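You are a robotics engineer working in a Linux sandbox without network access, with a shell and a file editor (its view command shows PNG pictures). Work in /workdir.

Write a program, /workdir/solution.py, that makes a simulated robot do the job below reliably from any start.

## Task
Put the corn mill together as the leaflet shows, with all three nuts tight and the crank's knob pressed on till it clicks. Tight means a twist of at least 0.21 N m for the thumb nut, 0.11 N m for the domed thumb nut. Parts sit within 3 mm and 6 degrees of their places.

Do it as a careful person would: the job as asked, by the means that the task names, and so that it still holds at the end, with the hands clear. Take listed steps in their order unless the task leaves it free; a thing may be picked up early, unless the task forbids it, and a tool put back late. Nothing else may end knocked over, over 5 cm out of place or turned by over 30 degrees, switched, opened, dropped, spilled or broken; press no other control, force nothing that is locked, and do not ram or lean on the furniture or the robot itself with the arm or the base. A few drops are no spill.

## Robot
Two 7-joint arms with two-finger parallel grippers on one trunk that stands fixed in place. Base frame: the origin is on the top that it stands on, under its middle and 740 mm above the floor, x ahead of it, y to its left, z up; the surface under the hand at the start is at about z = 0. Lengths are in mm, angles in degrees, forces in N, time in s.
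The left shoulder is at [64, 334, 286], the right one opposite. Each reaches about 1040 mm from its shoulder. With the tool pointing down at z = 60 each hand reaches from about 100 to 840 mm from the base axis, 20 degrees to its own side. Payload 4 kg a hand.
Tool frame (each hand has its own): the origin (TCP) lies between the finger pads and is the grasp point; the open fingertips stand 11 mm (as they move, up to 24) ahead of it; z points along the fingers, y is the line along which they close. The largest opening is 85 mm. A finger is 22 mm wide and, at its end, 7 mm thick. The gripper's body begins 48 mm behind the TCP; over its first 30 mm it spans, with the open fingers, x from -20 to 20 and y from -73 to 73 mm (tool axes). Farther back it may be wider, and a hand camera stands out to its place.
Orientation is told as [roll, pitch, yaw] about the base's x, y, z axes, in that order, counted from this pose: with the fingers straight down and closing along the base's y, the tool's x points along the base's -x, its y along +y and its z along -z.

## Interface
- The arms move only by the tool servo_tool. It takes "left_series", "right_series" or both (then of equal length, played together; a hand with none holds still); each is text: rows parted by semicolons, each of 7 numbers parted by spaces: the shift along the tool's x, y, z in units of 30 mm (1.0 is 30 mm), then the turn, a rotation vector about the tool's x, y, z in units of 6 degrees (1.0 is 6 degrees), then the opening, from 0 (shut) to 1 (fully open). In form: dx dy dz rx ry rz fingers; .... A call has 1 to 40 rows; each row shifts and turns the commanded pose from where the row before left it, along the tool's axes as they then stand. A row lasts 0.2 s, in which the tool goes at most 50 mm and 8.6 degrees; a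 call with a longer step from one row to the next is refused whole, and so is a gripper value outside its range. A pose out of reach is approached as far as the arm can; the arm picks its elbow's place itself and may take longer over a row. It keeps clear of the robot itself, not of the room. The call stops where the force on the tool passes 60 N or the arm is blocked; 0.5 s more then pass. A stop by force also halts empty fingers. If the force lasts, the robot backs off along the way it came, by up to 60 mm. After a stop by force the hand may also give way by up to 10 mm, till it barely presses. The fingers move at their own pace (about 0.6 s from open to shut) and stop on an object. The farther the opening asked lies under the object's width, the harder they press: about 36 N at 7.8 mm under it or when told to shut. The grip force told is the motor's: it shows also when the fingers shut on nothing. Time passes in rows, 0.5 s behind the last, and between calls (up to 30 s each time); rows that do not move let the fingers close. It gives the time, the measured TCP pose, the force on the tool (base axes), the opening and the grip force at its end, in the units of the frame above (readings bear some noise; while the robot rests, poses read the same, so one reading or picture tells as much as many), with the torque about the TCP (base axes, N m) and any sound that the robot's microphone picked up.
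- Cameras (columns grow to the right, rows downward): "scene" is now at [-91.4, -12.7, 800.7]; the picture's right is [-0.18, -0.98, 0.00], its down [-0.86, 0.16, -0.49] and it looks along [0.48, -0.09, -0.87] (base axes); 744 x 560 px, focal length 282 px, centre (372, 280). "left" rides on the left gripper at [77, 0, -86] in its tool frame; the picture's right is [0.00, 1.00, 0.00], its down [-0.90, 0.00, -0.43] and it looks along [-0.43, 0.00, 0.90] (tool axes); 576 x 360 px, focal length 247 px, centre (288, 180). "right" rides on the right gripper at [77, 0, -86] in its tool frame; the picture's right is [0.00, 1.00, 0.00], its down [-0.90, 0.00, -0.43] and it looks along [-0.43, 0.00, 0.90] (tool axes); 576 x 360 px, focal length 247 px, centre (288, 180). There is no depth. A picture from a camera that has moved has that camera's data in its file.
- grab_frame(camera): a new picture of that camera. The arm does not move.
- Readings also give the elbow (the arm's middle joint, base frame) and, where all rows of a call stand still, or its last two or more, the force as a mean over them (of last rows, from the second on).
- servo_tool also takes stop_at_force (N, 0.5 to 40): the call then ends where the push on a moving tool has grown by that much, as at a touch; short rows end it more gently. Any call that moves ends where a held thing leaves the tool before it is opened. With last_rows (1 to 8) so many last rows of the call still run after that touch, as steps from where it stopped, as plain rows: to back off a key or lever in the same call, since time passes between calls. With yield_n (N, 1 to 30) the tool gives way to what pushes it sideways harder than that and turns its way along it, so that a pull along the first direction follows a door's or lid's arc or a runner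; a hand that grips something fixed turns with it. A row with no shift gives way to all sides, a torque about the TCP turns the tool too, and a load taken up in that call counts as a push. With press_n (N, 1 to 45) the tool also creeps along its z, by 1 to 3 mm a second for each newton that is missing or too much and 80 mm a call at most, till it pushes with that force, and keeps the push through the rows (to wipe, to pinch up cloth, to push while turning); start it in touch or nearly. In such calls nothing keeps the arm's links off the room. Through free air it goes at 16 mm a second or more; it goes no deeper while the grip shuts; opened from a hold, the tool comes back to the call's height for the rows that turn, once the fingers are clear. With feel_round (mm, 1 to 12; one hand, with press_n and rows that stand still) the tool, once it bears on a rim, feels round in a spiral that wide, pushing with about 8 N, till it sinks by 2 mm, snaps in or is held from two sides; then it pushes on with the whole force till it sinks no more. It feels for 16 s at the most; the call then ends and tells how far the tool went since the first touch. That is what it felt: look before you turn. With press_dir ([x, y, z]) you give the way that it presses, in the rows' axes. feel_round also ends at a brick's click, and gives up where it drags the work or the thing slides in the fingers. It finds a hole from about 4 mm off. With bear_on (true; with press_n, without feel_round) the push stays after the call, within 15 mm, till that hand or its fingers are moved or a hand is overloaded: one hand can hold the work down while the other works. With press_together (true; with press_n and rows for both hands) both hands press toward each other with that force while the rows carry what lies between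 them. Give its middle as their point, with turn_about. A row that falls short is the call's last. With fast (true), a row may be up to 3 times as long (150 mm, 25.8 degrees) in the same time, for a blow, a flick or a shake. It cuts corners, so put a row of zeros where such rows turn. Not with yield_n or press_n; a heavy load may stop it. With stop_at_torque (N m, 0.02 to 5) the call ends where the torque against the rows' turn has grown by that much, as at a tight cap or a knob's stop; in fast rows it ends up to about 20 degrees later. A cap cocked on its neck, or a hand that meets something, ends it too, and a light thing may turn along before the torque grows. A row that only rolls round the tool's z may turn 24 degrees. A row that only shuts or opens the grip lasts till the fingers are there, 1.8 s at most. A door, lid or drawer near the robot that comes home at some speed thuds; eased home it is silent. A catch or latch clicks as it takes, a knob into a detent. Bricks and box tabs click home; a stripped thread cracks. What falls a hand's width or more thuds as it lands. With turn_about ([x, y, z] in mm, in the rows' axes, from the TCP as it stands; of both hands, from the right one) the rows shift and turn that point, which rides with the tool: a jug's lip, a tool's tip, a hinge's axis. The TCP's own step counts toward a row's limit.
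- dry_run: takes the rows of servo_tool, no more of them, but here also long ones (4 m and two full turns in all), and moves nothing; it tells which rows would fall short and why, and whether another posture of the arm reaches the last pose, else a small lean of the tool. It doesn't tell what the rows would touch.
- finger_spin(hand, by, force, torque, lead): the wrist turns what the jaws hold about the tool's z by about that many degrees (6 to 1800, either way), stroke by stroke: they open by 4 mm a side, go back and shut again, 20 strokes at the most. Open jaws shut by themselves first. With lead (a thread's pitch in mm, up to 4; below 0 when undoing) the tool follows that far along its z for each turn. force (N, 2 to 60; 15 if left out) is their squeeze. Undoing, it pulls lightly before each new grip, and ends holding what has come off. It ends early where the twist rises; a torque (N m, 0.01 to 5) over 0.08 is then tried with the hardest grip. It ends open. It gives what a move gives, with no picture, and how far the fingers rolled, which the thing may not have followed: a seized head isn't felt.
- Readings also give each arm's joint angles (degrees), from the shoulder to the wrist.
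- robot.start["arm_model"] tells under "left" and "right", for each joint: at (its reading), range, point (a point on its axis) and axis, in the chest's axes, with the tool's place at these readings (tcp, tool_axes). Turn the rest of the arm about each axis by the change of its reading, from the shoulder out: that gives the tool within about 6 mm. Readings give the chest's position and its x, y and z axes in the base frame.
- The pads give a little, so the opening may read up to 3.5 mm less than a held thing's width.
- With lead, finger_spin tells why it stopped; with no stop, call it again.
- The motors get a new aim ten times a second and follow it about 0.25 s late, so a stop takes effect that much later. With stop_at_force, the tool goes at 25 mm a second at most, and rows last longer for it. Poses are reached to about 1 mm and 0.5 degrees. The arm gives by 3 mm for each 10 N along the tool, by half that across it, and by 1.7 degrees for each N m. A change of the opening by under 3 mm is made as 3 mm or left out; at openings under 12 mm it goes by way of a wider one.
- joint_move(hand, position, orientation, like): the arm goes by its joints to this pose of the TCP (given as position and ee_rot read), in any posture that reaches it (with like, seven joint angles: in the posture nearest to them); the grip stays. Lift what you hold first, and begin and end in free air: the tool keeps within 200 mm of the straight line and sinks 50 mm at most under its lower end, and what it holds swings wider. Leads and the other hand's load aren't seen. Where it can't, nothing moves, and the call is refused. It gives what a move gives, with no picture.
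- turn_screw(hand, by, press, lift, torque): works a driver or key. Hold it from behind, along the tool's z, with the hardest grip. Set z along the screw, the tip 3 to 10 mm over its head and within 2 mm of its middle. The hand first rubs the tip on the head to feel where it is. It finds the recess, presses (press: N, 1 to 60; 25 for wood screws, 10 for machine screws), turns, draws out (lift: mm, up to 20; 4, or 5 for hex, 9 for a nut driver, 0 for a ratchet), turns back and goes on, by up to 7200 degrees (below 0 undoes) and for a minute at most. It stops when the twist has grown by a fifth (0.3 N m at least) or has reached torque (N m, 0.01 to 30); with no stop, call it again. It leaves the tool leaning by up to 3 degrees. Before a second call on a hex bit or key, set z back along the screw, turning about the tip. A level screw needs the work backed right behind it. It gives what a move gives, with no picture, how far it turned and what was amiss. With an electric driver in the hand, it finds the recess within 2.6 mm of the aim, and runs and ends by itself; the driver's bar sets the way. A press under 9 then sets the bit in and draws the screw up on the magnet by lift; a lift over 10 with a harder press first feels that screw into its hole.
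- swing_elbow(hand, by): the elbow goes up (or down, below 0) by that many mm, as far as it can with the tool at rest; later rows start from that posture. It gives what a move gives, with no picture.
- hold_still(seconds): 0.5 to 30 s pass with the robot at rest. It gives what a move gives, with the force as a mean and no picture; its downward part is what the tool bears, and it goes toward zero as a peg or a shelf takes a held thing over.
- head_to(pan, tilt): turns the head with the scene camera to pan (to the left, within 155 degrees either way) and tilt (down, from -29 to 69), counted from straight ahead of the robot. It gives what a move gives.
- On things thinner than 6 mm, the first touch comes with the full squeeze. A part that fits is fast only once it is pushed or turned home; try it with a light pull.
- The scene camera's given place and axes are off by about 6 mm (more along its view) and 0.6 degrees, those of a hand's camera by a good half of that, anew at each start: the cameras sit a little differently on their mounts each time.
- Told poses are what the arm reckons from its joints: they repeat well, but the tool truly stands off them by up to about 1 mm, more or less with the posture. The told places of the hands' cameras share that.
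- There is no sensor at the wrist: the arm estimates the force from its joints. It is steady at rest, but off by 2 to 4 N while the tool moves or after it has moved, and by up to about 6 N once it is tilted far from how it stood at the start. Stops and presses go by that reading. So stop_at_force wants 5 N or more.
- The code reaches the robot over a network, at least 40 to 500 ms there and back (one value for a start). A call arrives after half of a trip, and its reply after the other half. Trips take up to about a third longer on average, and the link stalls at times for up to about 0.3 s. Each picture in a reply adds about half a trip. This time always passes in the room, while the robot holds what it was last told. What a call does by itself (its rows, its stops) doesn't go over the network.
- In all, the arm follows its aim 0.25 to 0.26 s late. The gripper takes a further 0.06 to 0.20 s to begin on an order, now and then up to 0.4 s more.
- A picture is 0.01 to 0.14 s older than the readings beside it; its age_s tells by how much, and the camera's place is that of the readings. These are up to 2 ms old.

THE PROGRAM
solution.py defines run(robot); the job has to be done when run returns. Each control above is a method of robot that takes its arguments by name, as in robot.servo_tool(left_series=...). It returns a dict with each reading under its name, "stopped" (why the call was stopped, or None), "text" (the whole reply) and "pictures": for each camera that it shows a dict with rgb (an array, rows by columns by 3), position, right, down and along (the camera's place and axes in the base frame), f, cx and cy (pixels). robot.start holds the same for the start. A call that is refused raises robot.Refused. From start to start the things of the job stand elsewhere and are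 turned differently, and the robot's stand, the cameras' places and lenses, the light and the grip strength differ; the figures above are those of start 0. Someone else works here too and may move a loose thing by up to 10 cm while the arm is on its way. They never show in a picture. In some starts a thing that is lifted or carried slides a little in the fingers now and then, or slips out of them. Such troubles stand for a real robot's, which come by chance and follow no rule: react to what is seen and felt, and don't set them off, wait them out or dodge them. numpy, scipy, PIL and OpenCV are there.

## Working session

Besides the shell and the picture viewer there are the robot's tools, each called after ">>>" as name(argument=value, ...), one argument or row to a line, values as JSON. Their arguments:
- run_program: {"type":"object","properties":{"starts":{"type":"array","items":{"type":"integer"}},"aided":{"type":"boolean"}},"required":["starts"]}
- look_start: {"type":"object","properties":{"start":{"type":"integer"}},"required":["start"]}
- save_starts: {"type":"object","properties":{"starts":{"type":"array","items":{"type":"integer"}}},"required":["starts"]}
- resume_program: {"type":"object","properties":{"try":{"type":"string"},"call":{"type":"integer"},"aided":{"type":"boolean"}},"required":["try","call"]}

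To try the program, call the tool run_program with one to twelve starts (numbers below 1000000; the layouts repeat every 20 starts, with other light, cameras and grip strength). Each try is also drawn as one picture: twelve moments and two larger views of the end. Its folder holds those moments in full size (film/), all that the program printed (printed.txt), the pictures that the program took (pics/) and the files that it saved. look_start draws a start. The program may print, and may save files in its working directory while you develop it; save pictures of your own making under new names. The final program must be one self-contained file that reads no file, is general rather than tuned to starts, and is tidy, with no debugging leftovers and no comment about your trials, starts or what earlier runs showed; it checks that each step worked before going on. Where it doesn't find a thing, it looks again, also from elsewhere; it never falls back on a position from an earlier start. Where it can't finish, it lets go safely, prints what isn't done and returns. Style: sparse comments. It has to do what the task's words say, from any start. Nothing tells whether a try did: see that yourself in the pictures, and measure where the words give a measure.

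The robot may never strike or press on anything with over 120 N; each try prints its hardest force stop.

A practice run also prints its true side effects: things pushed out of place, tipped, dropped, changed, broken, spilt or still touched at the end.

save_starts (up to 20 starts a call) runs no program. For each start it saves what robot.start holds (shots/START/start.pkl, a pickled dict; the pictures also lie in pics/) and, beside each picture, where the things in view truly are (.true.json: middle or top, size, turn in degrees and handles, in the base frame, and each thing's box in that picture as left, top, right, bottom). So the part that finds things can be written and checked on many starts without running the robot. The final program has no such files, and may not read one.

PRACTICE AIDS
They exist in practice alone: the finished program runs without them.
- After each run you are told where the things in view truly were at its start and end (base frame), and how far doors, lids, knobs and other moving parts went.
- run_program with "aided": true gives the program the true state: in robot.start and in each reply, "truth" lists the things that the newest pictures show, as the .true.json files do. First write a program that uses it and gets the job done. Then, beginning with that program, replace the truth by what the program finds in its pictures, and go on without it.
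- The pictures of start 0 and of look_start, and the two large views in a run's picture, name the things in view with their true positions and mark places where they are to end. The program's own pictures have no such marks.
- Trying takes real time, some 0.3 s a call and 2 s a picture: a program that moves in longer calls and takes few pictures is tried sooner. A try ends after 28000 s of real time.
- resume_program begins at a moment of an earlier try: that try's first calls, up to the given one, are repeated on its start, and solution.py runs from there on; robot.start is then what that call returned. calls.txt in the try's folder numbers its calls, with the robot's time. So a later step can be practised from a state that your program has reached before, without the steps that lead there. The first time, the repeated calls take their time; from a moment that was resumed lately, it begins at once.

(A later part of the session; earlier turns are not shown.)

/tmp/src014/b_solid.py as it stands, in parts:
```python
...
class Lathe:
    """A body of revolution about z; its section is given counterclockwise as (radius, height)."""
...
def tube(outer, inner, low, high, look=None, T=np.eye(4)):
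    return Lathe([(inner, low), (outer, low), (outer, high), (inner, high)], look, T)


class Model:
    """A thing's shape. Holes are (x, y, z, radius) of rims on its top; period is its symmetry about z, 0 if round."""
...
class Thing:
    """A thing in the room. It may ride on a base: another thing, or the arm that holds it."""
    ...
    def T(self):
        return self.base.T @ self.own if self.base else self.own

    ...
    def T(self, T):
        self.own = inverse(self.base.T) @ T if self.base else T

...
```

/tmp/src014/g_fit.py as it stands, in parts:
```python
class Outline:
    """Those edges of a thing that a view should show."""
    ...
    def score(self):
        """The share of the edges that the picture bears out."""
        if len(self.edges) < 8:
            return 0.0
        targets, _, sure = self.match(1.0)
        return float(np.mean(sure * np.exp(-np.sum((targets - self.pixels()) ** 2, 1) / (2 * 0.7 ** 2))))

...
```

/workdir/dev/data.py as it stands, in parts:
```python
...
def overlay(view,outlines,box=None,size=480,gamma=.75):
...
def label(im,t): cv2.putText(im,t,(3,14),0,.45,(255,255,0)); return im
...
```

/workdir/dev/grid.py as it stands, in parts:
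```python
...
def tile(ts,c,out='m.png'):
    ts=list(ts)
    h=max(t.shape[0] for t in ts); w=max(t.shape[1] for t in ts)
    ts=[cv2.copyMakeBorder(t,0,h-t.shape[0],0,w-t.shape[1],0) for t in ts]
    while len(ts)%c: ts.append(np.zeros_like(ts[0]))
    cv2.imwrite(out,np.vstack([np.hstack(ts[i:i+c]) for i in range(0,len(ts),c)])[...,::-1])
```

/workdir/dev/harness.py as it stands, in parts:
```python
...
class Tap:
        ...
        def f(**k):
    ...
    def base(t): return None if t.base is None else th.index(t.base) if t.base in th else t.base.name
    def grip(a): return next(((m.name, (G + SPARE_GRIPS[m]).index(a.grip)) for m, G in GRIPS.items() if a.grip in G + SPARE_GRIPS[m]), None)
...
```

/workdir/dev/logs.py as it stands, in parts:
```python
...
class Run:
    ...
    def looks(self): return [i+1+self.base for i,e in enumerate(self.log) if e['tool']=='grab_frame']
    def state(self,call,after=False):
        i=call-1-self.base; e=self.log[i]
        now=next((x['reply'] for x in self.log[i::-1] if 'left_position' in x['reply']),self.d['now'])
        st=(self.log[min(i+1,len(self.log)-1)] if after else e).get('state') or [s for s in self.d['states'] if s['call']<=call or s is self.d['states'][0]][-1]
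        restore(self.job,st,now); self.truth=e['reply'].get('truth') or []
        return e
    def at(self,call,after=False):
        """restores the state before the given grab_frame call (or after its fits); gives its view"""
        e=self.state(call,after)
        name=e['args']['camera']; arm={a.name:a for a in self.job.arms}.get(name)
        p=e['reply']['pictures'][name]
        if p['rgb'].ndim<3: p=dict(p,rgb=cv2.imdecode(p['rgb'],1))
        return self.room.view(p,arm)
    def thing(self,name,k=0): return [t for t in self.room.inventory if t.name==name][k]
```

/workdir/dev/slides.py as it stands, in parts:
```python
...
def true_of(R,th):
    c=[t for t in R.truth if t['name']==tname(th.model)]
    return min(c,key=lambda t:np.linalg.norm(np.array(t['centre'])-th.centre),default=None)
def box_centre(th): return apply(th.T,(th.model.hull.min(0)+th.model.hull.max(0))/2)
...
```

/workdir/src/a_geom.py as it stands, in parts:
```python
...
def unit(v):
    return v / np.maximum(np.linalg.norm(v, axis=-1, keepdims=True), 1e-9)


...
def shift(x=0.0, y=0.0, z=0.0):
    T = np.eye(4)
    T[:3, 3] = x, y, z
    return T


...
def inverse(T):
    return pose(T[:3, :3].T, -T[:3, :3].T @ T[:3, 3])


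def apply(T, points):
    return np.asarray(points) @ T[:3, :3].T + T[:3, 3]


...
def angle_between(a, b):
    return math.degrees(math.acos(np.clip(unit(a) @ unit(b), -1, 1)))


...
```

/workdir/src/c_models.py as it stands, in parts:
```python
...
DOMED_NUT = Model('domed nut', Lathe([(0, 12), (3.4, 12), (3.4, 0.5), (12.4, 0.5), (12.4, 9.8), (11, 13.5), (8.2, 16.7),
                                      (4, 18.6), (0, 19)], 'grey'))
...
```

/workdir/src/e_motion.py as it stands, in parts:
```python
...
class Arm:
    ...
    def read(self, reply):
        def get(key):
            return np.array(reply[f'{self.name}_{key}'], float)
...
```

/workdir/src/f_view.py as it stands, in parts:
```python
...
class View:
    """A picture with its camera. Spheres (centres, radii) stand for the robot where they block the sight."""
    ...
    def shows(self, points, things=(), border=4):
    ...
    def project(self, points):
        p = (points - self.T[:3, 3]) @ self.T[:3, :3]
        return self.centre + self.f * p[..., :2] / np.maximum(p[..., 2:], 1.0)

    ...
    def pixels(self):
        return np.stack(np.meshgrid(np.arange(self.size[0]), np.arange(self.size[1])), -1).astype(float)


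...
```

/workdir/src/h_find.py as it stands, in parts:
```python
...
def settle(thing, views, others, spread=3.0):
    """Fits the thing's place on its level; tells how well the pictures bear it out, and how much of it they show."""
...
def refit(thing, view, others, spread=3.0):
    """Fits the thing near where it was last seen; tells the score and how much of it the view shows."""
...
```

```bash
cd /workdir && cat > /tmp/a.py <<'E'
exec(open('/workdir/dev/slides.py').read().split("if __name__")[0])
R=Run('019_start52'); ims=[]
for c in range(481,510):
    e=R.state(c,True); n=R.thing('domed nut'); a=R.job.arms[0]
    t=true_of(R,n); sp=[x for x in R.truth if x['name'] in('spindle','crank')]
    print(c,e['tool'],a.T[:3,3],'gap',a.gap,'belief',box_centre(n),'truth',t and (t['centre'],t['tilt'],t['foot_top_z']),[(x['name'],x['centre'],x['tilt']) for x in sp], e['reply'].get('stopped'))
for c in (483,497,499):
    v=R.at(c,True); n=R.thing('domed nut')
    ims.append(label(overlay(v,[Outline(v,n)]),str(c)))
    ims.append(label(overlay(v,[],box=(Outline(v,n).pixels().min(0)-25,Outline(v,n).pixels().max(0)+25)),str(c)))
tile(ims)
E
python /tmp/a.py
```

```text
481 grab_frame [ 208.8 -285.6  121.3] gap 40.4 belief [ 207.16 -285.54    9.55] truth ([210.0, -287.0, 10.0], 0, [0.0, 19.0]) [('spindle', [348.0, -176.0, 137.0], 0), ('crank', [355.0, -217.0, 203.0], 8)] None
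482 servo_tool [ 207.  -285.2   50.8] gap 40.4 belief [ 207.16 -285.54    9.55] truth ([210.0, -287.0, 10.0], 0, [0.0, 19.0]) [('spindle', [348.0, -176.0, 137.0], 0), ('crank', [355.0, -217.0, 203.0], 8)] None
483 grab_frame [ 207.  -285.2   50.8] gap 40.4 belief [ 206.23 -285.2     9.55] truth ([210.0, -287.0, 10.0], 0, [0.0, 19.0]) [('spindle', [348.0, -176.0, 137.0], 0), ('crank', [355.0, -217.0, 203.0], 8)] None
484 servo_tool [ 205.8 -285.2   50.7] gap 40.4 belief [ 206.23 -285.2     9.55] truth ([210.0, -287.0, 10.0], 0, [0.0, 19.0]) [('spindle', [348.0, -176.0, 137.0], 0), ('crank', [355.0, -217.0, 203.0], 8)] None
485 servo_tool [ 206.  -285.    26.5] gap 40.4 belief [ 206.23 -285.2     9.55] truth ([210.0, -287.0, 10.0], 0, [0.0, 19.0]) [('spindle', [348.0, -176.0, 137.0], 0), ('crank', [355.0, -217.0, 203.0], 8)] None
486 servo_tool [ 206.  -285.    26.6] gap 24.8 belief [ 206.29 -285.01    9.55] truth ([210.0, -287.0, 10.0], 0, [0.0, 19.0]) [('spindle', [348.0, -176.0, 137.0], 0), ('crank', [355.0, -217.0, 203.0], 8)] None
487 servo_tool [ 205.4 -284.6   57. ] gap 24.8 belief [ 205.69 -284.61   39.95] truth ([210.0, -286.0, 40.0], 0, [31.0, 50.0]) [('spindle', [348.0, -176.0, 137.0], 0), ('crank', [355.0, -217.0, 203.0], 8)] None
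488 servo_tool [ 205.3 -285.1  121.2] gap 24.8 belief [ 205.57 -285.07  104.15] truth ([209.0, -287.0, 104.0], 0, [95.0, 114.0]) [('spindle', [348.0, -176.0, 137.0], 0), ('crank', [355.0, -217.0, 203.0], 8)] None
489 joint_move [ 352.9 -129.5  287.1] gap 24.8 belief [ 353.23 -129.41  270.05] truth ([357.0, -129.0, 270.0], 0, [261.0, 280.0]) [('spindle', [348.0, -176.0, 137.0], 0), ('crank', [355.0, -217.0, 203.0], 8)] None
490 joint_move [210.  328.8 431.7] gap 24.8 belief [210.09 329.1  414.65] truth ([212.0, 333.0, 415.0], 0, [405.0, 424.0]) [('spindle', [348.0, -176.0, 137.0], 0), ('crank', [355.0, -217.0, 203.0], 8)] None
491 joint_move [210.5 328.7 431.8] gap 24.8 belief [210.59 329.   414.75] truth ([212.0, 333.0, 415.0], 0, [405.0, 424.0]) [('spindle', [348.0, -176.0, 137.0], 0), ('crank', [355.0, -217.0, 203.0], 8)] None
492 servo_tool [210.4 328.7 431.8] gap 24.8 belief [210.49 329.   414.75] truth ([212.0, 333.0, 415.0], 0, [405.0, 424.0]) [('spindle', [348.0, -176.0, 137.0], 0), ('crank', [355.0, -217.0, 203.0], 8)] None
493 servo_tool [210.4 328.7 431.8] gap 24.8 belief [210.49 329.   414.75] truth ([212.0, 333.0, 415.0], 0, [405.0, 424.0]) [('spindle', [348.0, -176.0, 137.0], 0), ('crank', [355.0, -217.0, 203.0], 8)] None
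494 servo_tool [210.4 328.7 431.8] gap 24.8 belief [210.49 329.   414.75] truth ([212.0, 333.0, 415.0], 0, [405.0, 424.0]) [('spindle', [348.0, -176.0, 137.0], 0), ('crank', [354.0, -217.0, 203.0], 8)] None
495 servo_tool [210.4 328.7 431.8] gap 24.8 belief [210.49 329.   414.75] truth ([212.0, 333.0, 415.0], 0, [405.0, 424.0]) [('spindle', [348.0, -176.0, 137.0], 0), ('crank', [354.0, -217.0, 203.0], 8)] None
496 joint_move [ 347.4 -176.3  269.3] gap 24.8 belief [ 347.29 -176.56  252.25] truth ([345.0, -180.0, 252.0], 0, [243.0, 262.0]) [('spindle', [348.0, -176.0, 137.0], 0), ('crank', [354.0, -217.0, 203.0], 8)] None
497 grab_frame [ 347.4 -176.3  269.3] gap 24.8 belief [ 347.29 -176.56  247.04] truth ([346.0, -180.0, 252.0], 0, [243.0, 262.0]) [('spindle', [348.0, -176.0, 137.0], 0), ('crank', [354.0, -217.0, 203.0], 8)] None
498 servo_tool [ 346.4 -176.2  248.7] gap 24.8 belief [ 346.29 -176.46  226.44] truth ([344.0, -180.0, 232.0], 0, [222.0, 241.0]) [('spindle', [348.0, -176.0, 137.0], 0), ('crank', [354.0, -217.0, 203.0], 8)] None
499 grab_frame [ 346.4 -176.2  248.7] gap 24.8 belief [ 346.29 -176.46  226.44] truth ([344.0, -179.0, 232.0], 0, [222.0, 242.0]) [('spindle', [348.0, -176.0, 137.0], 0), ('crank', [354.0, -217.0, 203.0], 8)] None
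500 servo_tool [ 346.4 -176.1  249. ] gap 24.8 belief [ 346.29 -176.36  226.74] truth ([344.0, -180.0, 232.0], 0, [222.0, 242.0]) [('spindle', [348.0, -176.0, 137.0], 0), ('crank', [354.0, -217.0, 203.0], 8)] None
501 servo_tool [ 346.  -176.9  239. ] gap 24.8 belief [ 345.89 -177.16  216.74] truth ([344.0, -180.0, 222.0], 0, [213.0, 232.0]) [('spindle', [348.0, -176.0, 137.0], 0), ('crank', [354.0, -217.0, 203.0], 8)] None
502 servo_tool [ 346.3 -177.3  238.9] gap 24.8 belief [ 346.29 -176.83  218.55] truth ([344.0, -181.0, 222.0], 1, [212.0, 232.0]) [('spindle', [348.0, -176.0, 137.0], 1), ('crank', [355.0, -217.0, 203.0], 8)] None
503 finger_spin [ 346.3 -176.8  232.9] gap 37.6 belief [ 346.29 -176.83  218.44] truth ([329.0, -173.0, 113.0], 79, [94.0, 132.0]) [('spindle', [349.0, -176.0, 137.0], 1), ('crank', [355.0, -218.0, 203.0], 8)] None
504 servo_tool [ 346.4 -176.8  232.9] gap 33.6 belief [ 346.29 -176.83  218.44] truth ([329.0, -173.0, 113.0], 79, [94.0, 132.0]) [('spindle', [349.0, -176.0, 137.0], 1), ('crank', [355.0, -218.0, 203.0], 8)] None
505 servo_tool [ 346.1 -177.4  235.3] gap 33.6 belief [ 346.29 -176.83  218.44] truth ([329.0, -173.0, 113.0], 79, [94.0, 132.0]) [('spindle', [349.0, -176.0, 137.0], 1), ('crank', [355.0, -218.0, 203.0], 8)] None
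506 finger_spin [ 349.5 -176.6  232.8] gap 12.8 belief [ 346.29 -176.83  217.99] truth ([329.0, -173.0, 113.0], 80, [94.0, 132.0]) [('spindle', [349.0, -177.0, 137.0], 1), ('crank', [354.0, -218.0, 203.0], 7)] None
507 servo_tool [ 349.6 -176.4  262.7] gap 12.8 belief [ 346.29 -176.83  217.99] truth ([329.0, -173.0, 113.0], 80, [94.0, 132.0]) [('spindle', [349.0, -177.0, 137.0], 1), ('crank', [354.0, -218.0, 203.0], 7)] None
508 joint_move [209.8 328.7 432. ] gap 12.8 belief [ 346.29 -176.83  217.99] truth ([329.0, -173.0, 113.0], 80, [94.0, 132.0]) [('spindle', [349.0, -177.0, 137.0], 1), ('crank', [354.0, -218.0, 203.0], 7)] None
509 servo_tool [210.1 328.6 432.1] gap 12.8 belief [ 346.29 -176.83  217.99] truth ([329.0, -173.0, 113.0], 80, [94.0, 132.0]) [('spindle', [349.0, -177.0, 137.0], 1), ('crank', [354.0, -218.0, 203.0], 7)] NoneTraceback (most recent call last):
  File "/tmp/a.py", line 11, in <module>
    tile(ims)
    ~~~~^^^^^
TypeError: tile() missing 1 required positional argument: 'c'
```

View /workdir/m.png

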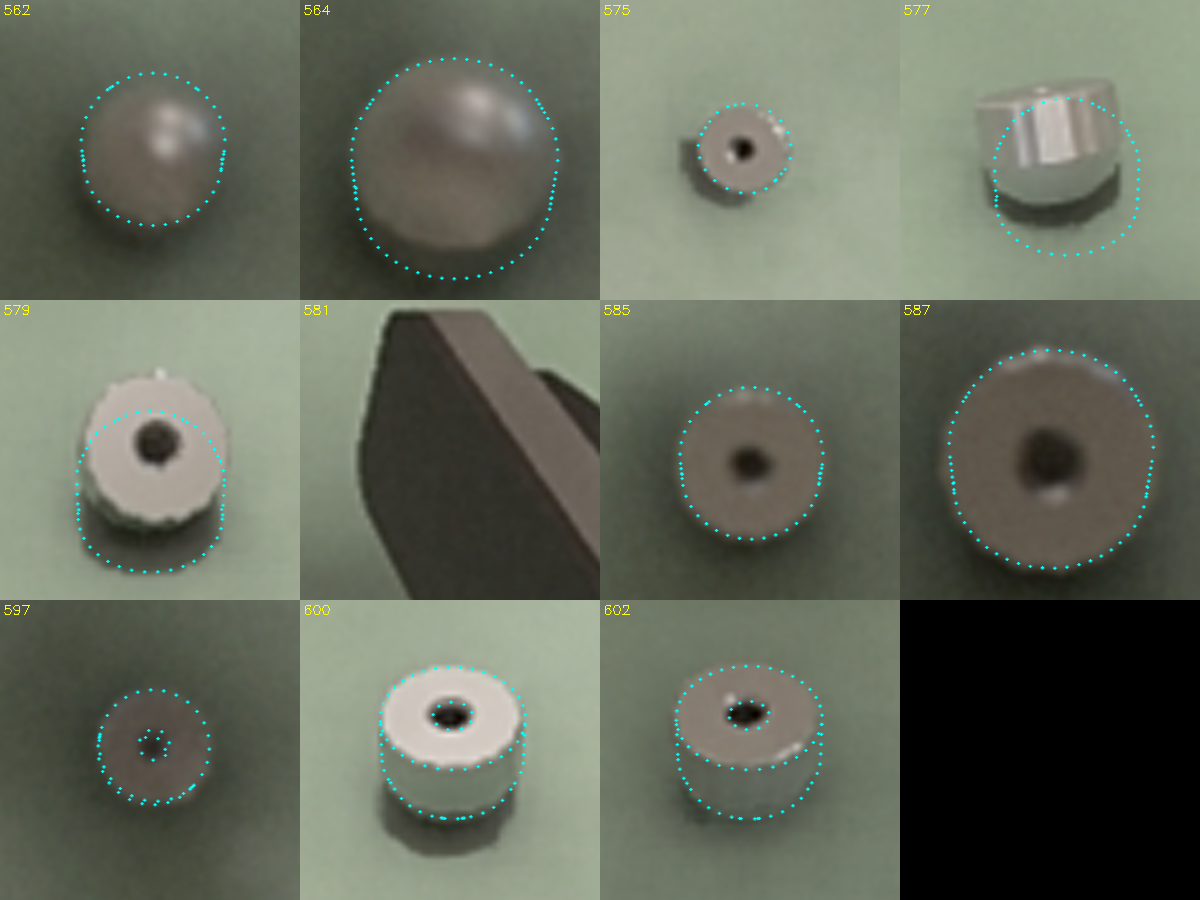

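```bash
cd /workdir && cat dev/grid.py | head -12; cat > /tmp/a.py <<'E'
exec(open('/workdir/dev/slides.py').read().split("if __name__")[0])
R=Run('019_start52'); ims=[]
for c in (481,483,497,499):
    v=R.at(c,True); n=R.thing('domed nut'); t=true_of(R,n)
    b=(Outline(v,n).pixels().min(0)-12,Outline(v,n).pixels().max(0)+12)
    ims.append(label(overlay(v,[Outline(v,n)],box=b,size=380),str(c)+' belief'))
    tr=Thing(DOMED_NUT,shift(*(np.array(t['centre'])-[0,0,9.55])))
    ims.append(label(overlay(v,[Outline(v,tr)],box=b,size=380),str(c)+' truth %.2f'%Outline(v,tr).score()))
    ims.append(label(overlay(v,[],box=b,size=380),str(c)))
tile(ims,3)
E
python /tmp/a.py; grep -n "domed" runs/019_start52/notes.txt | head -5 | cut -c1-200;  grep -n "calibrated" runs/019_start52/notes.txt
```

```text
import pickle,sys,numpy as np,cv2
def rectify(pic,O,U,V,ur,vr,k):
    u,v=np.meshgrid(np.arange(ur[0],ur[1],1/k),np.arange(vr[0],vr[1],1/k))
    P=O+u[...,None]*U+v[...,None]*V-pic['position']
    z=P@pic['along']
    mx=(pic['cx']-0.5+pic['f']*(P@pic['right'])/z).astype('f4'); my=(pic['cy']-0.5+pic['f']*(P@pic['down'])/z).astype('f4')
    return cv2.remap(pic['rgb'],mx,my,cv2.INTER_CUBIC)
def grid(im,ur,vr,k,step=10,gamma=0.6):
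    im=(255*(im/255.)**gamma).astype('u1'); ov=im.copy()
    for u in range(-(-ur[0]//step)*step,ur[1],step):
        x=int(round((u-ur[0])*k)); cv2.line(ov,(x,0),(x,im.shape[0]),(255,0,0) if u%(5*step)==0 else (0,255,255))
    for v in range(-(-vr[0]//step)*step,vr[1],step):
21:[26 58s] found domed nut 0.65 [ 208.82 -285.36    9.55] 1.0 [(0.65, 'domed nut', 0, 1.0), (0.64, 'domed nut', 0, 1.0)]
35:[36 111s] glance domed nut 0.82 1.0
46:[56 146s] glance domed nut 0.75 1.0
193:[298 682s] glance domed nut 0.7 1.0
278:[434 1235s] glance domed nut 0.83 1.0
2:[7 8s] calibrated 0.94
3:[10 13s] calibrated 0.94
```

View /workdir/m.png

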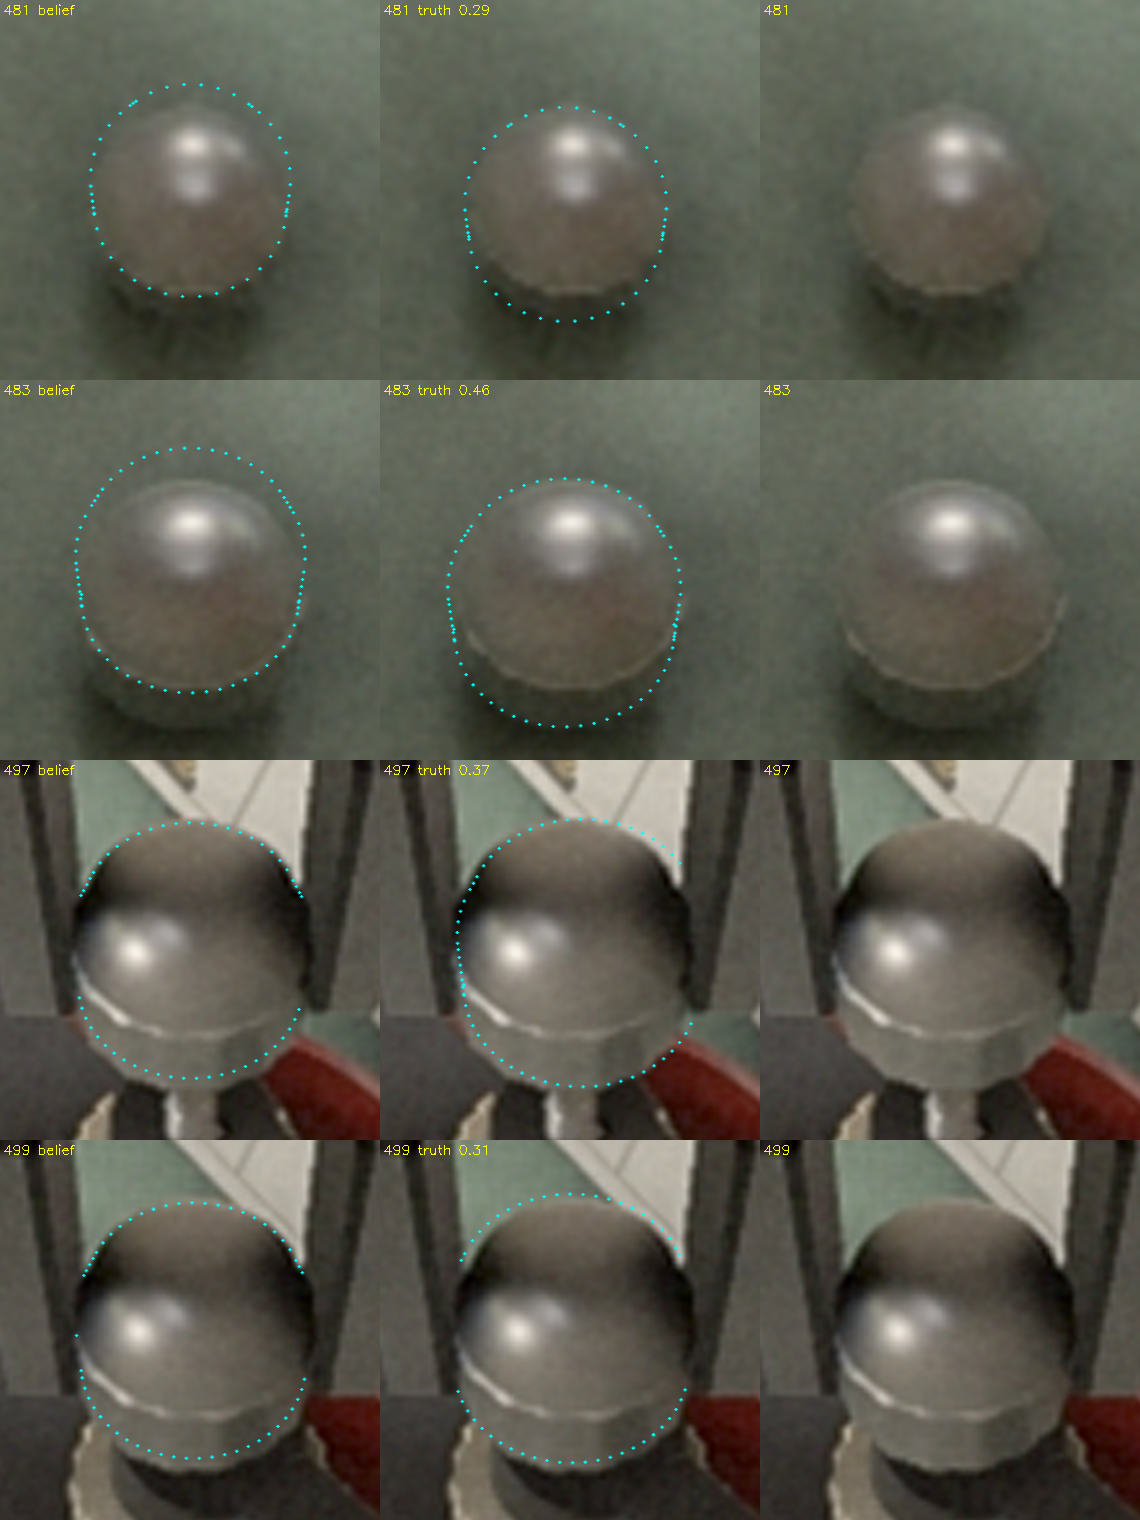

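```bash
cd /workdir && export OMP_NUM_THREADS=1 OPENBLAS_NUM_THREADS=1 && cat > /tmp/b.py <<'E'
exec(open('/workdir/dev/slides.py').read().split("if __name__")[0])
import collections
rows=[]
for name in sys.argv[2:]:
    R=Run(name); held={}
    for c in range(R.base+1,R.base+len(R.log)):
        e=R.state(c,True)
        for a in R.job.arms:
            if not a.load: held.pop(a.name,None); continue
            t=true_of(R,a.load)
            if t is None: continue
            err=apply(inverse(a.T),t['centre'])-apply(inverse(a.T),box_centre(a.load))
            if a.name not in held:
                rows.append((name,c,'grip',a.load.name,a.grip.tilt,err,a.load.T[2,2])); held[a.name]=a.load.own
            elif e['tool']=='grab_frame' and e['args']['camera']==a.name:
                ch=np.linalg.norm((a.load.own-held[a.name])[:3,3]); held[a.name]=a.load.own
                rows.append((name,c,'fit %.1f'%ch if ch>0.1 else 'look',a.load.name,a.grip.tilt,err,a.load.T[2,2]))
pickle.dump(rows,open(sys.argv[1],'wb'))
E
python /tmp/b.py /tmp/r1.pkl $(ls runs | grep -E '^019') & python /tmp/b.py /tmp/r2.pkl $(ls runs | grep -E '^017|^016'); wait
python - <<'E'
import pickle,numpy as np,collections
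np.set_printoptions(precision=1,suppress=True,linewidth=170)
rows=pickle.load(open('/tmp/r1.pkl','rb'))+pickle.load(open('/tmp/r2.pkl','rb'))
d=collections.defaultdict(list)
for r in rows:
    if r[2]=='grip': d[r[3]].append(r[5])
for k,v in d.items():
    v=np.array(v); print(k,len(v),'mean',v.mean(0),'sd',v.std(0),'max',np.abs(v).max(0))
print('--- grips off by >2')
for r in rows:
    if r[2]=='grip' and np.abs(r[5]).max()>2.2 and r[3] not in('drawer','crank'): print(*r[:6],round(r[6],1))
print('--- fits')
for r in rows:
    if r[2].startswith('fit') or r[2]=='look' and np.abs(r[5]).max()>2.8 and r[3] not in('drawer','crank'): print(*r[:6],round(r[6],1))
E
```

```text
drawer 41 mean [0.3 0.  0. ] sd [1.2 0.4 1.4] max [5.  0.9 6.9]
ring burr 40 mean [ 0.  0. -0.] sd [0.5 0.3 0.2] max [1.2 0.9 0.7]
spindle 32 mean [ 0.   0.  -0.1] sd [0.6 0.4 0.3] max [1.2 0.7 1.2]
cone burr 32 mean [-0.   0.1  0.1] sd [0.6 0.5 0.4] max [1.6 1.1 0.9]
hopper 36 mean [-0.4  0.  -1. ] sd [0.6 0.7 0.6] max [1.7 1.4 2.2]
sleeve 61 mean [-0.3  0.1  0.2] sd [0.5 0.4 0.2] max [1.7 1.1 0.5]
bridge 32 mean [ 0.3 -0.  -0. ] sd [0.7 0.4 0.3] max [1.6 0.8 1.4]
bush 26 mean [ 0.  -0.1 -0.3] sd [0.6 0.5 0.3] max [1.3 1.3 0.9]
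thumb nut 74 mean [ 0.   0.1 -0.7] sd [0.7 0.4 0.5] max [3.1 1.1 3.9]
setting ring 29 mean [-0.   0.  -0.3] sd [0.5 0.5 0.4] max [1.2 1.1 1.1]
crank 44 mean [ 0. -0. -0.] sd [0.6 0.4 0.3] max [1.5 1.2 1.1]
domed nut 57 mean [ 0.3  0.2 -0.4] sd [1.5 0.5 0.5] max [6.1 1.1 1.9]
knob 55 mean [-0.   0.1 -0.1] sd [0.7 0.5 0.6] max [1.5 1.1 1.5]
--- grips off by >2
019_start52 486 grip domed nut 0 [ 4.1  1.  -0.5] 1.0
016_start12 144 grip thumb nut 45 [ 1.6 -0.4 -2.4] 1.0
016_start16 85 grip thumb nut 45 [ 3.1  0.1 -3.9] 1.0
016_start17 162 grip domed nut -135 [-4.  -1.1 -1.5] -1.0
016_start17 209 grip domed nut 135 [4.3 0.7 0.1] -1.0
016_start17 265 grip domed nut 135 [5.1 0.6 0.9] -1.0
016_start17 321 grip domed nut 135 [6.1 0.7 1.9] -1.0
--- fits
019_start52 497 fit 5.2 domed nut 0 [ 3.5 -1.  -5. ] 1.0
019_start52 499 look domed nut 0 [ 3.4  0.3 -5.6] 1.0
019_start53 51 fit 9.7 drawer 0 [4.2 0.6 3. ] 1.0
019_start55 554 fit 3.4 knob -35 [ 1.2  0.2 -2.1] 1.0
019_start57 174 fit 26.7 spindle 30 [ 0.3  0.6 -1.2] 1.0
016_start1 366 fit 8.1 drawer 40 [0.4 0.1 0.1] 1.0
016_start17 215 look domed nut 135 [ 4.2  1.5 -0.5] -0.0
016_start17 271 look domed nut 135 [5.7 0.8 0.4] 0.0
016_start17 327 look domed nut 135 [6.6 1.3 2.2] 0.0
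016_start6 220 fit 7.4 drawer 40 [ 0.9 -0.3 -0.4] 1.0
017_start40 271 fit 3.8 bush 30 [ 1.8 -0.5 -2. ] 1.0
017_start41 116 fit 3.7 ring burr 0 [-0.3  0.  -0.3] 1.0
017_start42 230 fit 9.5 hopper -30 [ 1.5  1.  -4.9] 1.0
017_start42 232 look hopper -30 [ 1.5  1.  -5.9] 1.0
017_start42 716 look knob 0 [-5.7 -0.5 -0.2] 0.1
017_start45 474 fit 3.7 knob -45 [ 1.5  0.3 -1.6] 1.0
017_start46 89 fit 5.6 ring burr 0 [ 0.3 -0.7 -0.2] 1.0
017_start46 114 look spindle 0 [0.1 1.4 3.1] 1.0
017_start46 239 fit 3.1 bridge 0 [ 0.4 -0.5 -0.4] 1.0
017_start46 476 fit 3.4 knob -45 [ 1.5  0.1 -1.5] 1.0
```

```bash
cd /workdir && export OMP_NUM_THREADS=1 OPENBLAS_NUM_THREADS=1 && cat > /tmp/c.py <<'E'
exec(open('/workdir/dev/slides.py').read().split("if __name__")[0])
out=[]
for name in sys.argv[2:]:
    R=Run(name)
    for c in R.looks():
        e=R.state(c,True)
        if e['args']['camera']=='scene' or R.room.table is None: continue
        t=[t for t in R.truth if t['name']=='domed thumb nut']
        if not t: continue
        t=t[0]; n=R.thing('domed nut')
        v=R.at(c,True); P=np.array(t['centre'],float)
        if np.linalg.norm(v.eye-P)>480 or not v.shows(P[None],(),20)[0] and not isinstance(n.base,Arm): continue
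        if isinstance(n.base,Arm) and n.base.name!=e['args']['camera']: continue
        if t['foot_top_z'][0]>5 and not isinstance(n.base,Arm): continue
        if not isinstance(n.base,Arm) and not v.shows(P[None],[o for o in R.room.things if o is not n and o.own is not None])[0]: continue
        out.append(dict(run=name,call=c,t=t,held=isinstance(n.base,Arm),belief=None if n.own is None else n.T,lost=n.lost,pic=dict(e['reply']['pictures'][e['args']['camera']]),T=v.T,spheres=v.spheres,tool=v.tool,
                        others=[(o.model.name,o.T) for o in R.room.things if o is not n and o.own is not None]))
pickle.dump(out,open(sys.argv[1],'wb')); print(len(out))
E
python /tmp/c.py /tmp/d1.pkl $(ls runs | grep -E '^019') & python /tmp/c.py /tmp/d2.pkl $(ls runs | grep -E '^017|^016'); wait
cat > /tmp/dn.py <<'E'
exec(open('/workdir/dev/slides.py').read().split("if __name__")[0])
D=pickle.load(open('/tmp/d1.pkl','rb'))+pickle.load(open('/tmp/d2.pkl','rb'))
def view_of(d):
    p=d['pic']; p=dict(p,rgb=cv2.imdecode(p['rgb'],1)) if p['rgb'].ndim<3 else p
    v=View(p); v.T,v.spheres,v.tool=d['T'],d['spheres'],d['tool']; return v
E
python - <<'E'
exec(open('/tmp/dn.py').read())
import collections
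print(collections.Counter((d['held'],int(round(d['t']['tilt']/10)*10),int(np.linalg.norm(d['T'][:3,3]-d['t']['centre'])//100)) for d in D))
ims=[]
S=[d for d in D if d['t']['tilt']<3 and np.linalg.norm(d['T'][:3,3]-d['t']['centre'])<260]
S.sort(key=lambda d:-angle_between(d['T'][:3,3]-d['t']['centre'],Z))
for d in S[:12]+S[12::len(S)//12][:12]:
    v=view_of(d); n=Thing(DOMED_NUT,shift(*np.array(d['t']['centre'])-[0,0,9.55])); px=v.project(n.hull)
    ims.append(label(overlay(v,[],box=(px.min(0)-5,px.max(0)+5),size=230),'%s %d %d'%(d['run'][-7:],d['call'],angle_between(v.eye-n.centre,Z))))
tile(ims,6)
E
```

```text
61
93
Counter({(True, 0, 1): 61, (False, 0, 4): 60, (False, 0, 2): 7, (False, 0, 3): 6, (False, 180, 2): 5, (True, 90, 1): 5, (False, 180, 1): 3, (True, 160, 1): 2, (False, 0, 1): 1, (False, 90, 3): 1, (False, 90, 1): 1, (True, 170, 1): 1, (False, 90, 2): 1})
```

View /workdir/m.png

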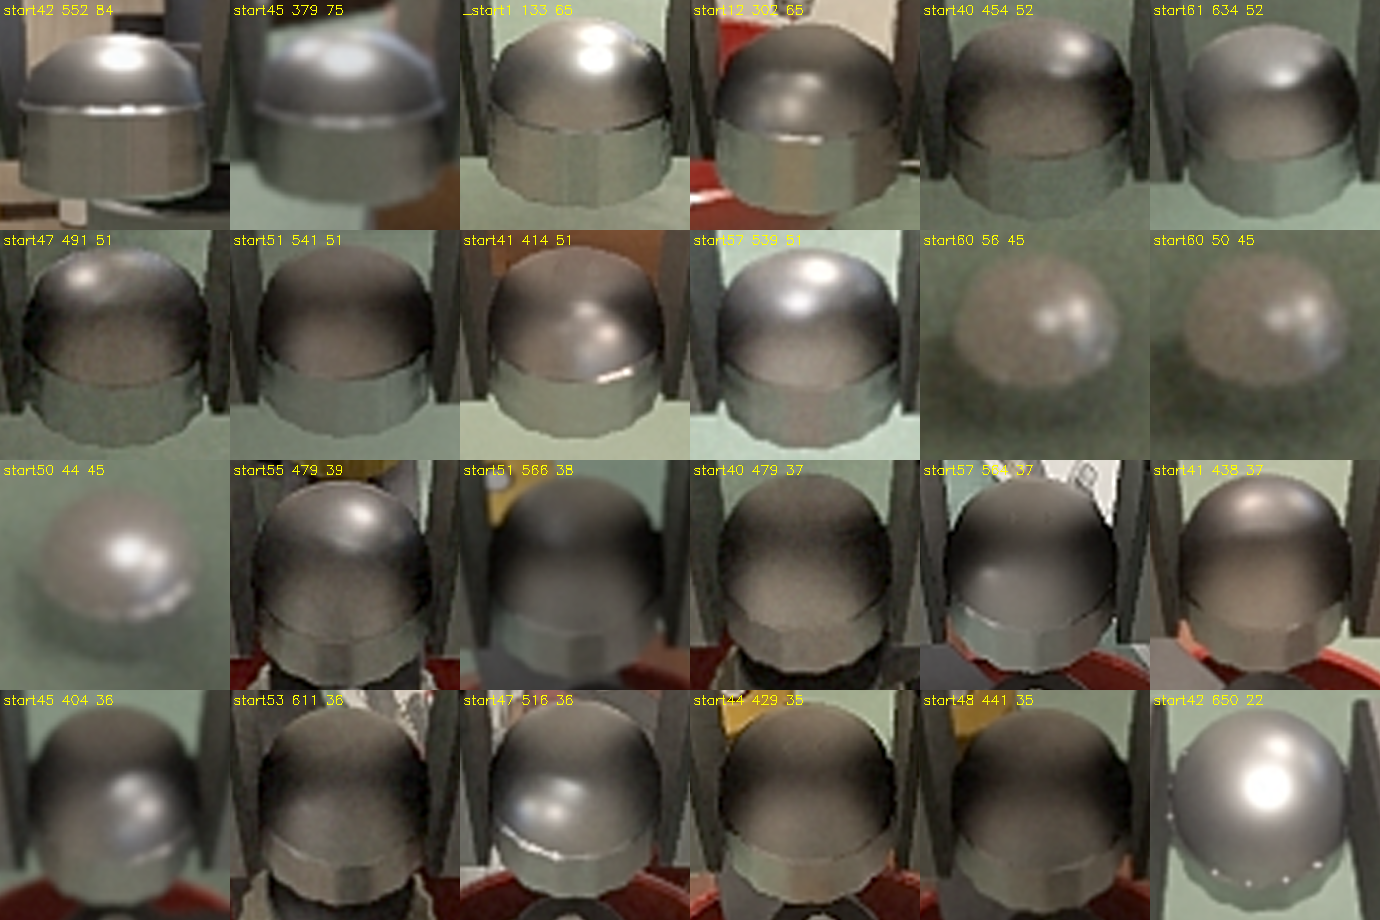

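```bash
cd /workdir && export OMP_NUM_THREADS=1 OPENBLAS_NUM_THREADS=1 && sed -i "s/v=R.at(c,True); P=/v=R.at(c,True); n=R.thing('domed nut'); P=/" /tmp/c.py && (python /tmp/c.py /tmp/d1.pkl $(ls runs | grep -E '^019|^015') & python /tmp/c.py /tmp/d2.pkl $(ls runs | grep -E '^017|^016'); wait)
cat > /tmp/e.py <<'E'
exec(open('/tmp/dn.py').read())
import collections
print(collections.Counter((d['held'],int(round(d['t']['tilt']/10)*10),int(np.linalg.norm(d['T'][:3,3]-d['t']['centre'])//100)) for d in D))
old=[(0, 12), (3.4, 12), (3.4, 0.5), (12.4, 0.5), (12.4, 9.8), (11, 13.5), (8.2, 16.7),(4, 18.6), (0, 19)]
M={'old':Model('d',Lathe(old,'grey'))}
for z,r in ((9.3,12.3),(9.8,12.3),(10.4,12.1),(11,11.9)): M['rim%.1f'%z]=Model('d',Lathe(old,'grey'),holes=[(0,0,z,r)])
S=[d for d in D if d['t']['tilt']<3 and not d['held'] and np.linalg.norm(d['T'][:3,3]-d['t']['centre'])<260]
S=S[int(sys.argv[1])::2]
res=collections.defaultdict(list); rnd=np.random.default_rng(0)
for d in S:
    v=view_of(d); P=np.array(d['t']['centre'])*[1,1,0]; off=np.r_[rnd.normal(0,1.2,2),0]
    fw=unit((P-v.eye)*[1,1,0])
    for k,m in M.items():
        n=Thing(m,shift(*P+off)); s,_=refit(n,v,[])
        res[k].append((s,(n.T[:3,3]-P)@fw,(n.T[:3,3]-P)@np.cross(Z,fw),np.linalg.norm(v.eye-P)))
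pickle.dump(dict(res),open('/tmp/res%s.pkl'%sys.argv[1],'wb'))
E
python /tmp/e.py 0 & python /tmp/e.py 1 >/dev/null; wait; cat > /tmp/f.py <<'E'
import pickle,numpy as np
np.set_printoptions(precision=2,suppress=True,linewidth=170)
a,b=[pickle.load(open('/tmp/res%d.pkl'%i,'rb')) for i in (0,1)]
for k in a:
    r=np.array(a[k]+b[k])
    for nm,q in (('near',r[r[:,3]<170]),('far',r[r[:,3]>=170])):
        print(k,nm,len(q),'score mean %.2f min %.2f'%(q[:,0].mean(),q[:,0].min()),'err mean',q[:,1:3].mean(0),'sd',q[:,1:3].std(0),'worst',np.sort(np.hypot(q[:,1],q[:,2]))[-4:])
E
python /tmp/f.py
```

```text
495
492
Counter({(False, 0, 4): 325, (False, 0, 3): 195, (False, 0, 2): 192, (False, 0, 1): 105, (True, 0, 1): 76, (False, 90, 2): 24, (False, 180, 2): 15, (False, 90, 1): 12, (False, 90, 3): 8, (False, 180, 4): 8, (False, 180, 3): 8, (True, 90, 1): 5, (False, 180, 1): 4, (False, 140, 2): 3, (True, 160, 1): 2, (False, 90, 4): 2, (True, 170, 1): 1, (False, 140, 3): 1, (False, 140, 1): 1})
old near 72 score mean 0.66 min 0.45 err mean [ 0.24 -0.05] sd [0.6  0.49] worst [1.65 1.73 1.84 1.99]
old far 164 score mean 0.68 min 0.34 err mean [ 0.2 -0. ] sd [0.83 0.52] worst [2.15 2.24 2.25 3.44]
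rim9.3 near 72 score mean 0.68 min 0.41 err mean [ 0.38 -0.06] sd [0.75 0.49] worst [2.07 2.26 2.68 3.14]
rim9.3 far 164 score mean 0.71 min 0.45 err mean [ 0.2  -0.02] sd [0.73 0.5 ] worst [1.96 2.02 2.19 2.26]
rim9.8 near 72 score mean 0.69 min 0.43 err mean [ 0.16 -0.06] sd [0.62 0.49] worst [1.63 1.86 1.93 2.01]
rim9.8 far 164 score mean 0.72 min 0.42 err mean [ 0.02 -0.01] sd [0.69 0.49] worst [1.73 1.86 2.08 2.12]
rim10.4 near 72 score mean 0.61 min 0.44 err mean [-0.1  -0.06] sd [0.6 0.5] worst [1.46 1.63 1.63 1.82]
rim10.4 far 164 score mean 0.66 min 0.43 err mean [-0.17 -0.01] sd [0.7 0.5] worst [1.82 2.03 2.14 2.18]
rim11.0 near 72 score mean 0.58 min 0.41 err mean [ 0.16 -0.05] sd [0.7  0.49] worst [1.7  1.81 1.86 2.04]
rim11.0 far 164 score mean 0.62 min 0.34 err mean [-0.09  0.01] sd [0.76 0.49] worst [1.98 1.99 2.01 2.05]
```

```bash
cd /workdir && export OMP_NUM_THREADS=1 OPENBLAS_NUM_THREADS=1 && cat > /tmp/e.py <<'E'
exec(open('/tmp/dn.py').read())
import collections
old=[(0, 12), (3.4, 12), (3.4, 0.5), (12.4, 0.5), (12.4, 9.8), (11, 13.5), (8.2, 16.7),(4, 18.6), (0, 19)]
M={'old':Model('d',Lathe(old,'grey'))}
for z,r in ((9.8,12.3),(10,12.2)): M['rim%.1f'%z]=Model('d',Lathe(old,'grey'),holes=[(0,0,z,r)])
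M['step']=Model('d',Lathe([(0, 12), (3.4, 12), (3.4, 0.5), (12.3, 0.5), (12.3, 9.9), (11.6,9.9),(10.9, 13), (8.2, 16.5),(4, 18.6), (0, 19)],'grey'))
M['two']=Model('d',Lathe([(0,9.9),(11.9,9.9),(10.9, 13), (8.2, 16.5),(4, 18.6), (0, 19)],'grey'),tube(12.3,3.4,0.5,9.9,'grey'))
S=[d for d in D if d['t']['tilt']<3 and not d['held'] and np.linalg.norm(d['T'][:3,3]-d['t']['centre'])<260]
S=S[int(sys.argv[1])::2]
res=collections.defaultdict(list); rnd=np.random.default_rng(0)
for d in S:
    v=view_of(d); P=np.array(d['t']['centre'])*[1,1,0]; fw=unit((P-v.eye)*[1,1,0])
    for k,m in M.items():
        fits=[]
        for o in (-4.5,-2,0,2,4.5):
            n=Thing(m,shift(*P+o*fw)); s,_=settle(n,[v],[]); fits.append((s,(n.T[:3,3]-P)@fw,(n.T[:3,3]-P)@np.cross(Z,fw)))
        good=max([f for f in fits if abs(f[1])<2.3],default=(0,0,0)); bad=max([f for f in fits if abs(f[1])>=2.3],default=(0,0,0))
        res[k].append((*good,np.linalg.norm(v.eye-P),good[0]-bad[0]))
pickle.dump(dict(res),open('/tmp/res%s.pkl'%sys.argv[1],'wb'))
E
python /tmp/e.py 0 & python /tmp/e.py 1 >/dev/null; wait; sed -i "s/'worst',/'margin',np.sort(q[:,4])[:6],'worst',/" /tmp/f.py; python /tmp/f.py
```

```text
old near 72 score mean 0.67 min 0.45 err mean [ 0.24 -0.06] sd [0.6  0.49] margin [0.07 0.1  0.11 0.12 0.12 0.14] worst [1.5  1.65 1.78 2.  ]
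old far 164 score mean 0.68 min 0.00 err mean [ 0.2  -0.02] sd [0.83 0.5 ] margin [-0.15 -0.02 -0.    0.    0.01  0.02] worst [2.2  2.29 2.29 2.31]
rim9.8 near 72 score mean 0.69 min 0.44 err mean [ 0.17 -0.06] sd [0.63 0.49] margin [0.08 0.15 0.16 0.17 0.2  0.21] worst [1.64 1.85 2.   2.26]
rim9.8 far 164 score mean 0.72 min 0.47 err mean [ 0.02 -0.02] sd [0.69 0.5 ] margin [0.14 0.14 0.14 0.14 0.17 0.18] worst [1.78 1.87 2.13 2.16]
rim10.0 near 72 score mean 0.66 min 0.44 err mean [ 0.04 -0.06] sd [0.62 0.49] margin [0.07 0.13 0.13 0.13 0.17 0.19] worst [1.45 1.65 1.72 1.87]
rim10.0 far 164 score mean 0.71 min 0.45 err mean [-0.09 -0.02] sd [0.69 0.5 ] margin [0.13 0.13 0.14 0.15 0.17 0.18] worst [1.7  1.8  2.12 2.22]
step near 72 score mean 0.54 min 0.37 err mean [ 0.03 -0.05] sd [0.61 0.51] margin [-0.01  0.08  0.09  0.09  0.1   0.1 ] worst [1.32 1.54 1.81 1.87]
step far 164 score mean 0.61 min 0.40 err mean [-0.09 -0.01] sd [0.71 0.5 ] margin [0.05 0.09 0.09 0.1  0.12 0.13] worst [1.75 1.82 2.23 2.27]
two near 72 score mean 0.59 min 0.41 err mean [-0.02 -0.05] sd [0.64 0.51] margin [-0.01  0.08  0.13  0.14  0.15  0.16] worst [1.39 1.5  1.85 2.13]
two far 164 score mean 0.66 min 0.45 err mean [-0.1  -0.02] sd [0.69 0.5 ] margin [0.05 0.13 0.14 0.14 0.15 0.15] worst [1.75 1.79 2.25 2.3 ]
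```

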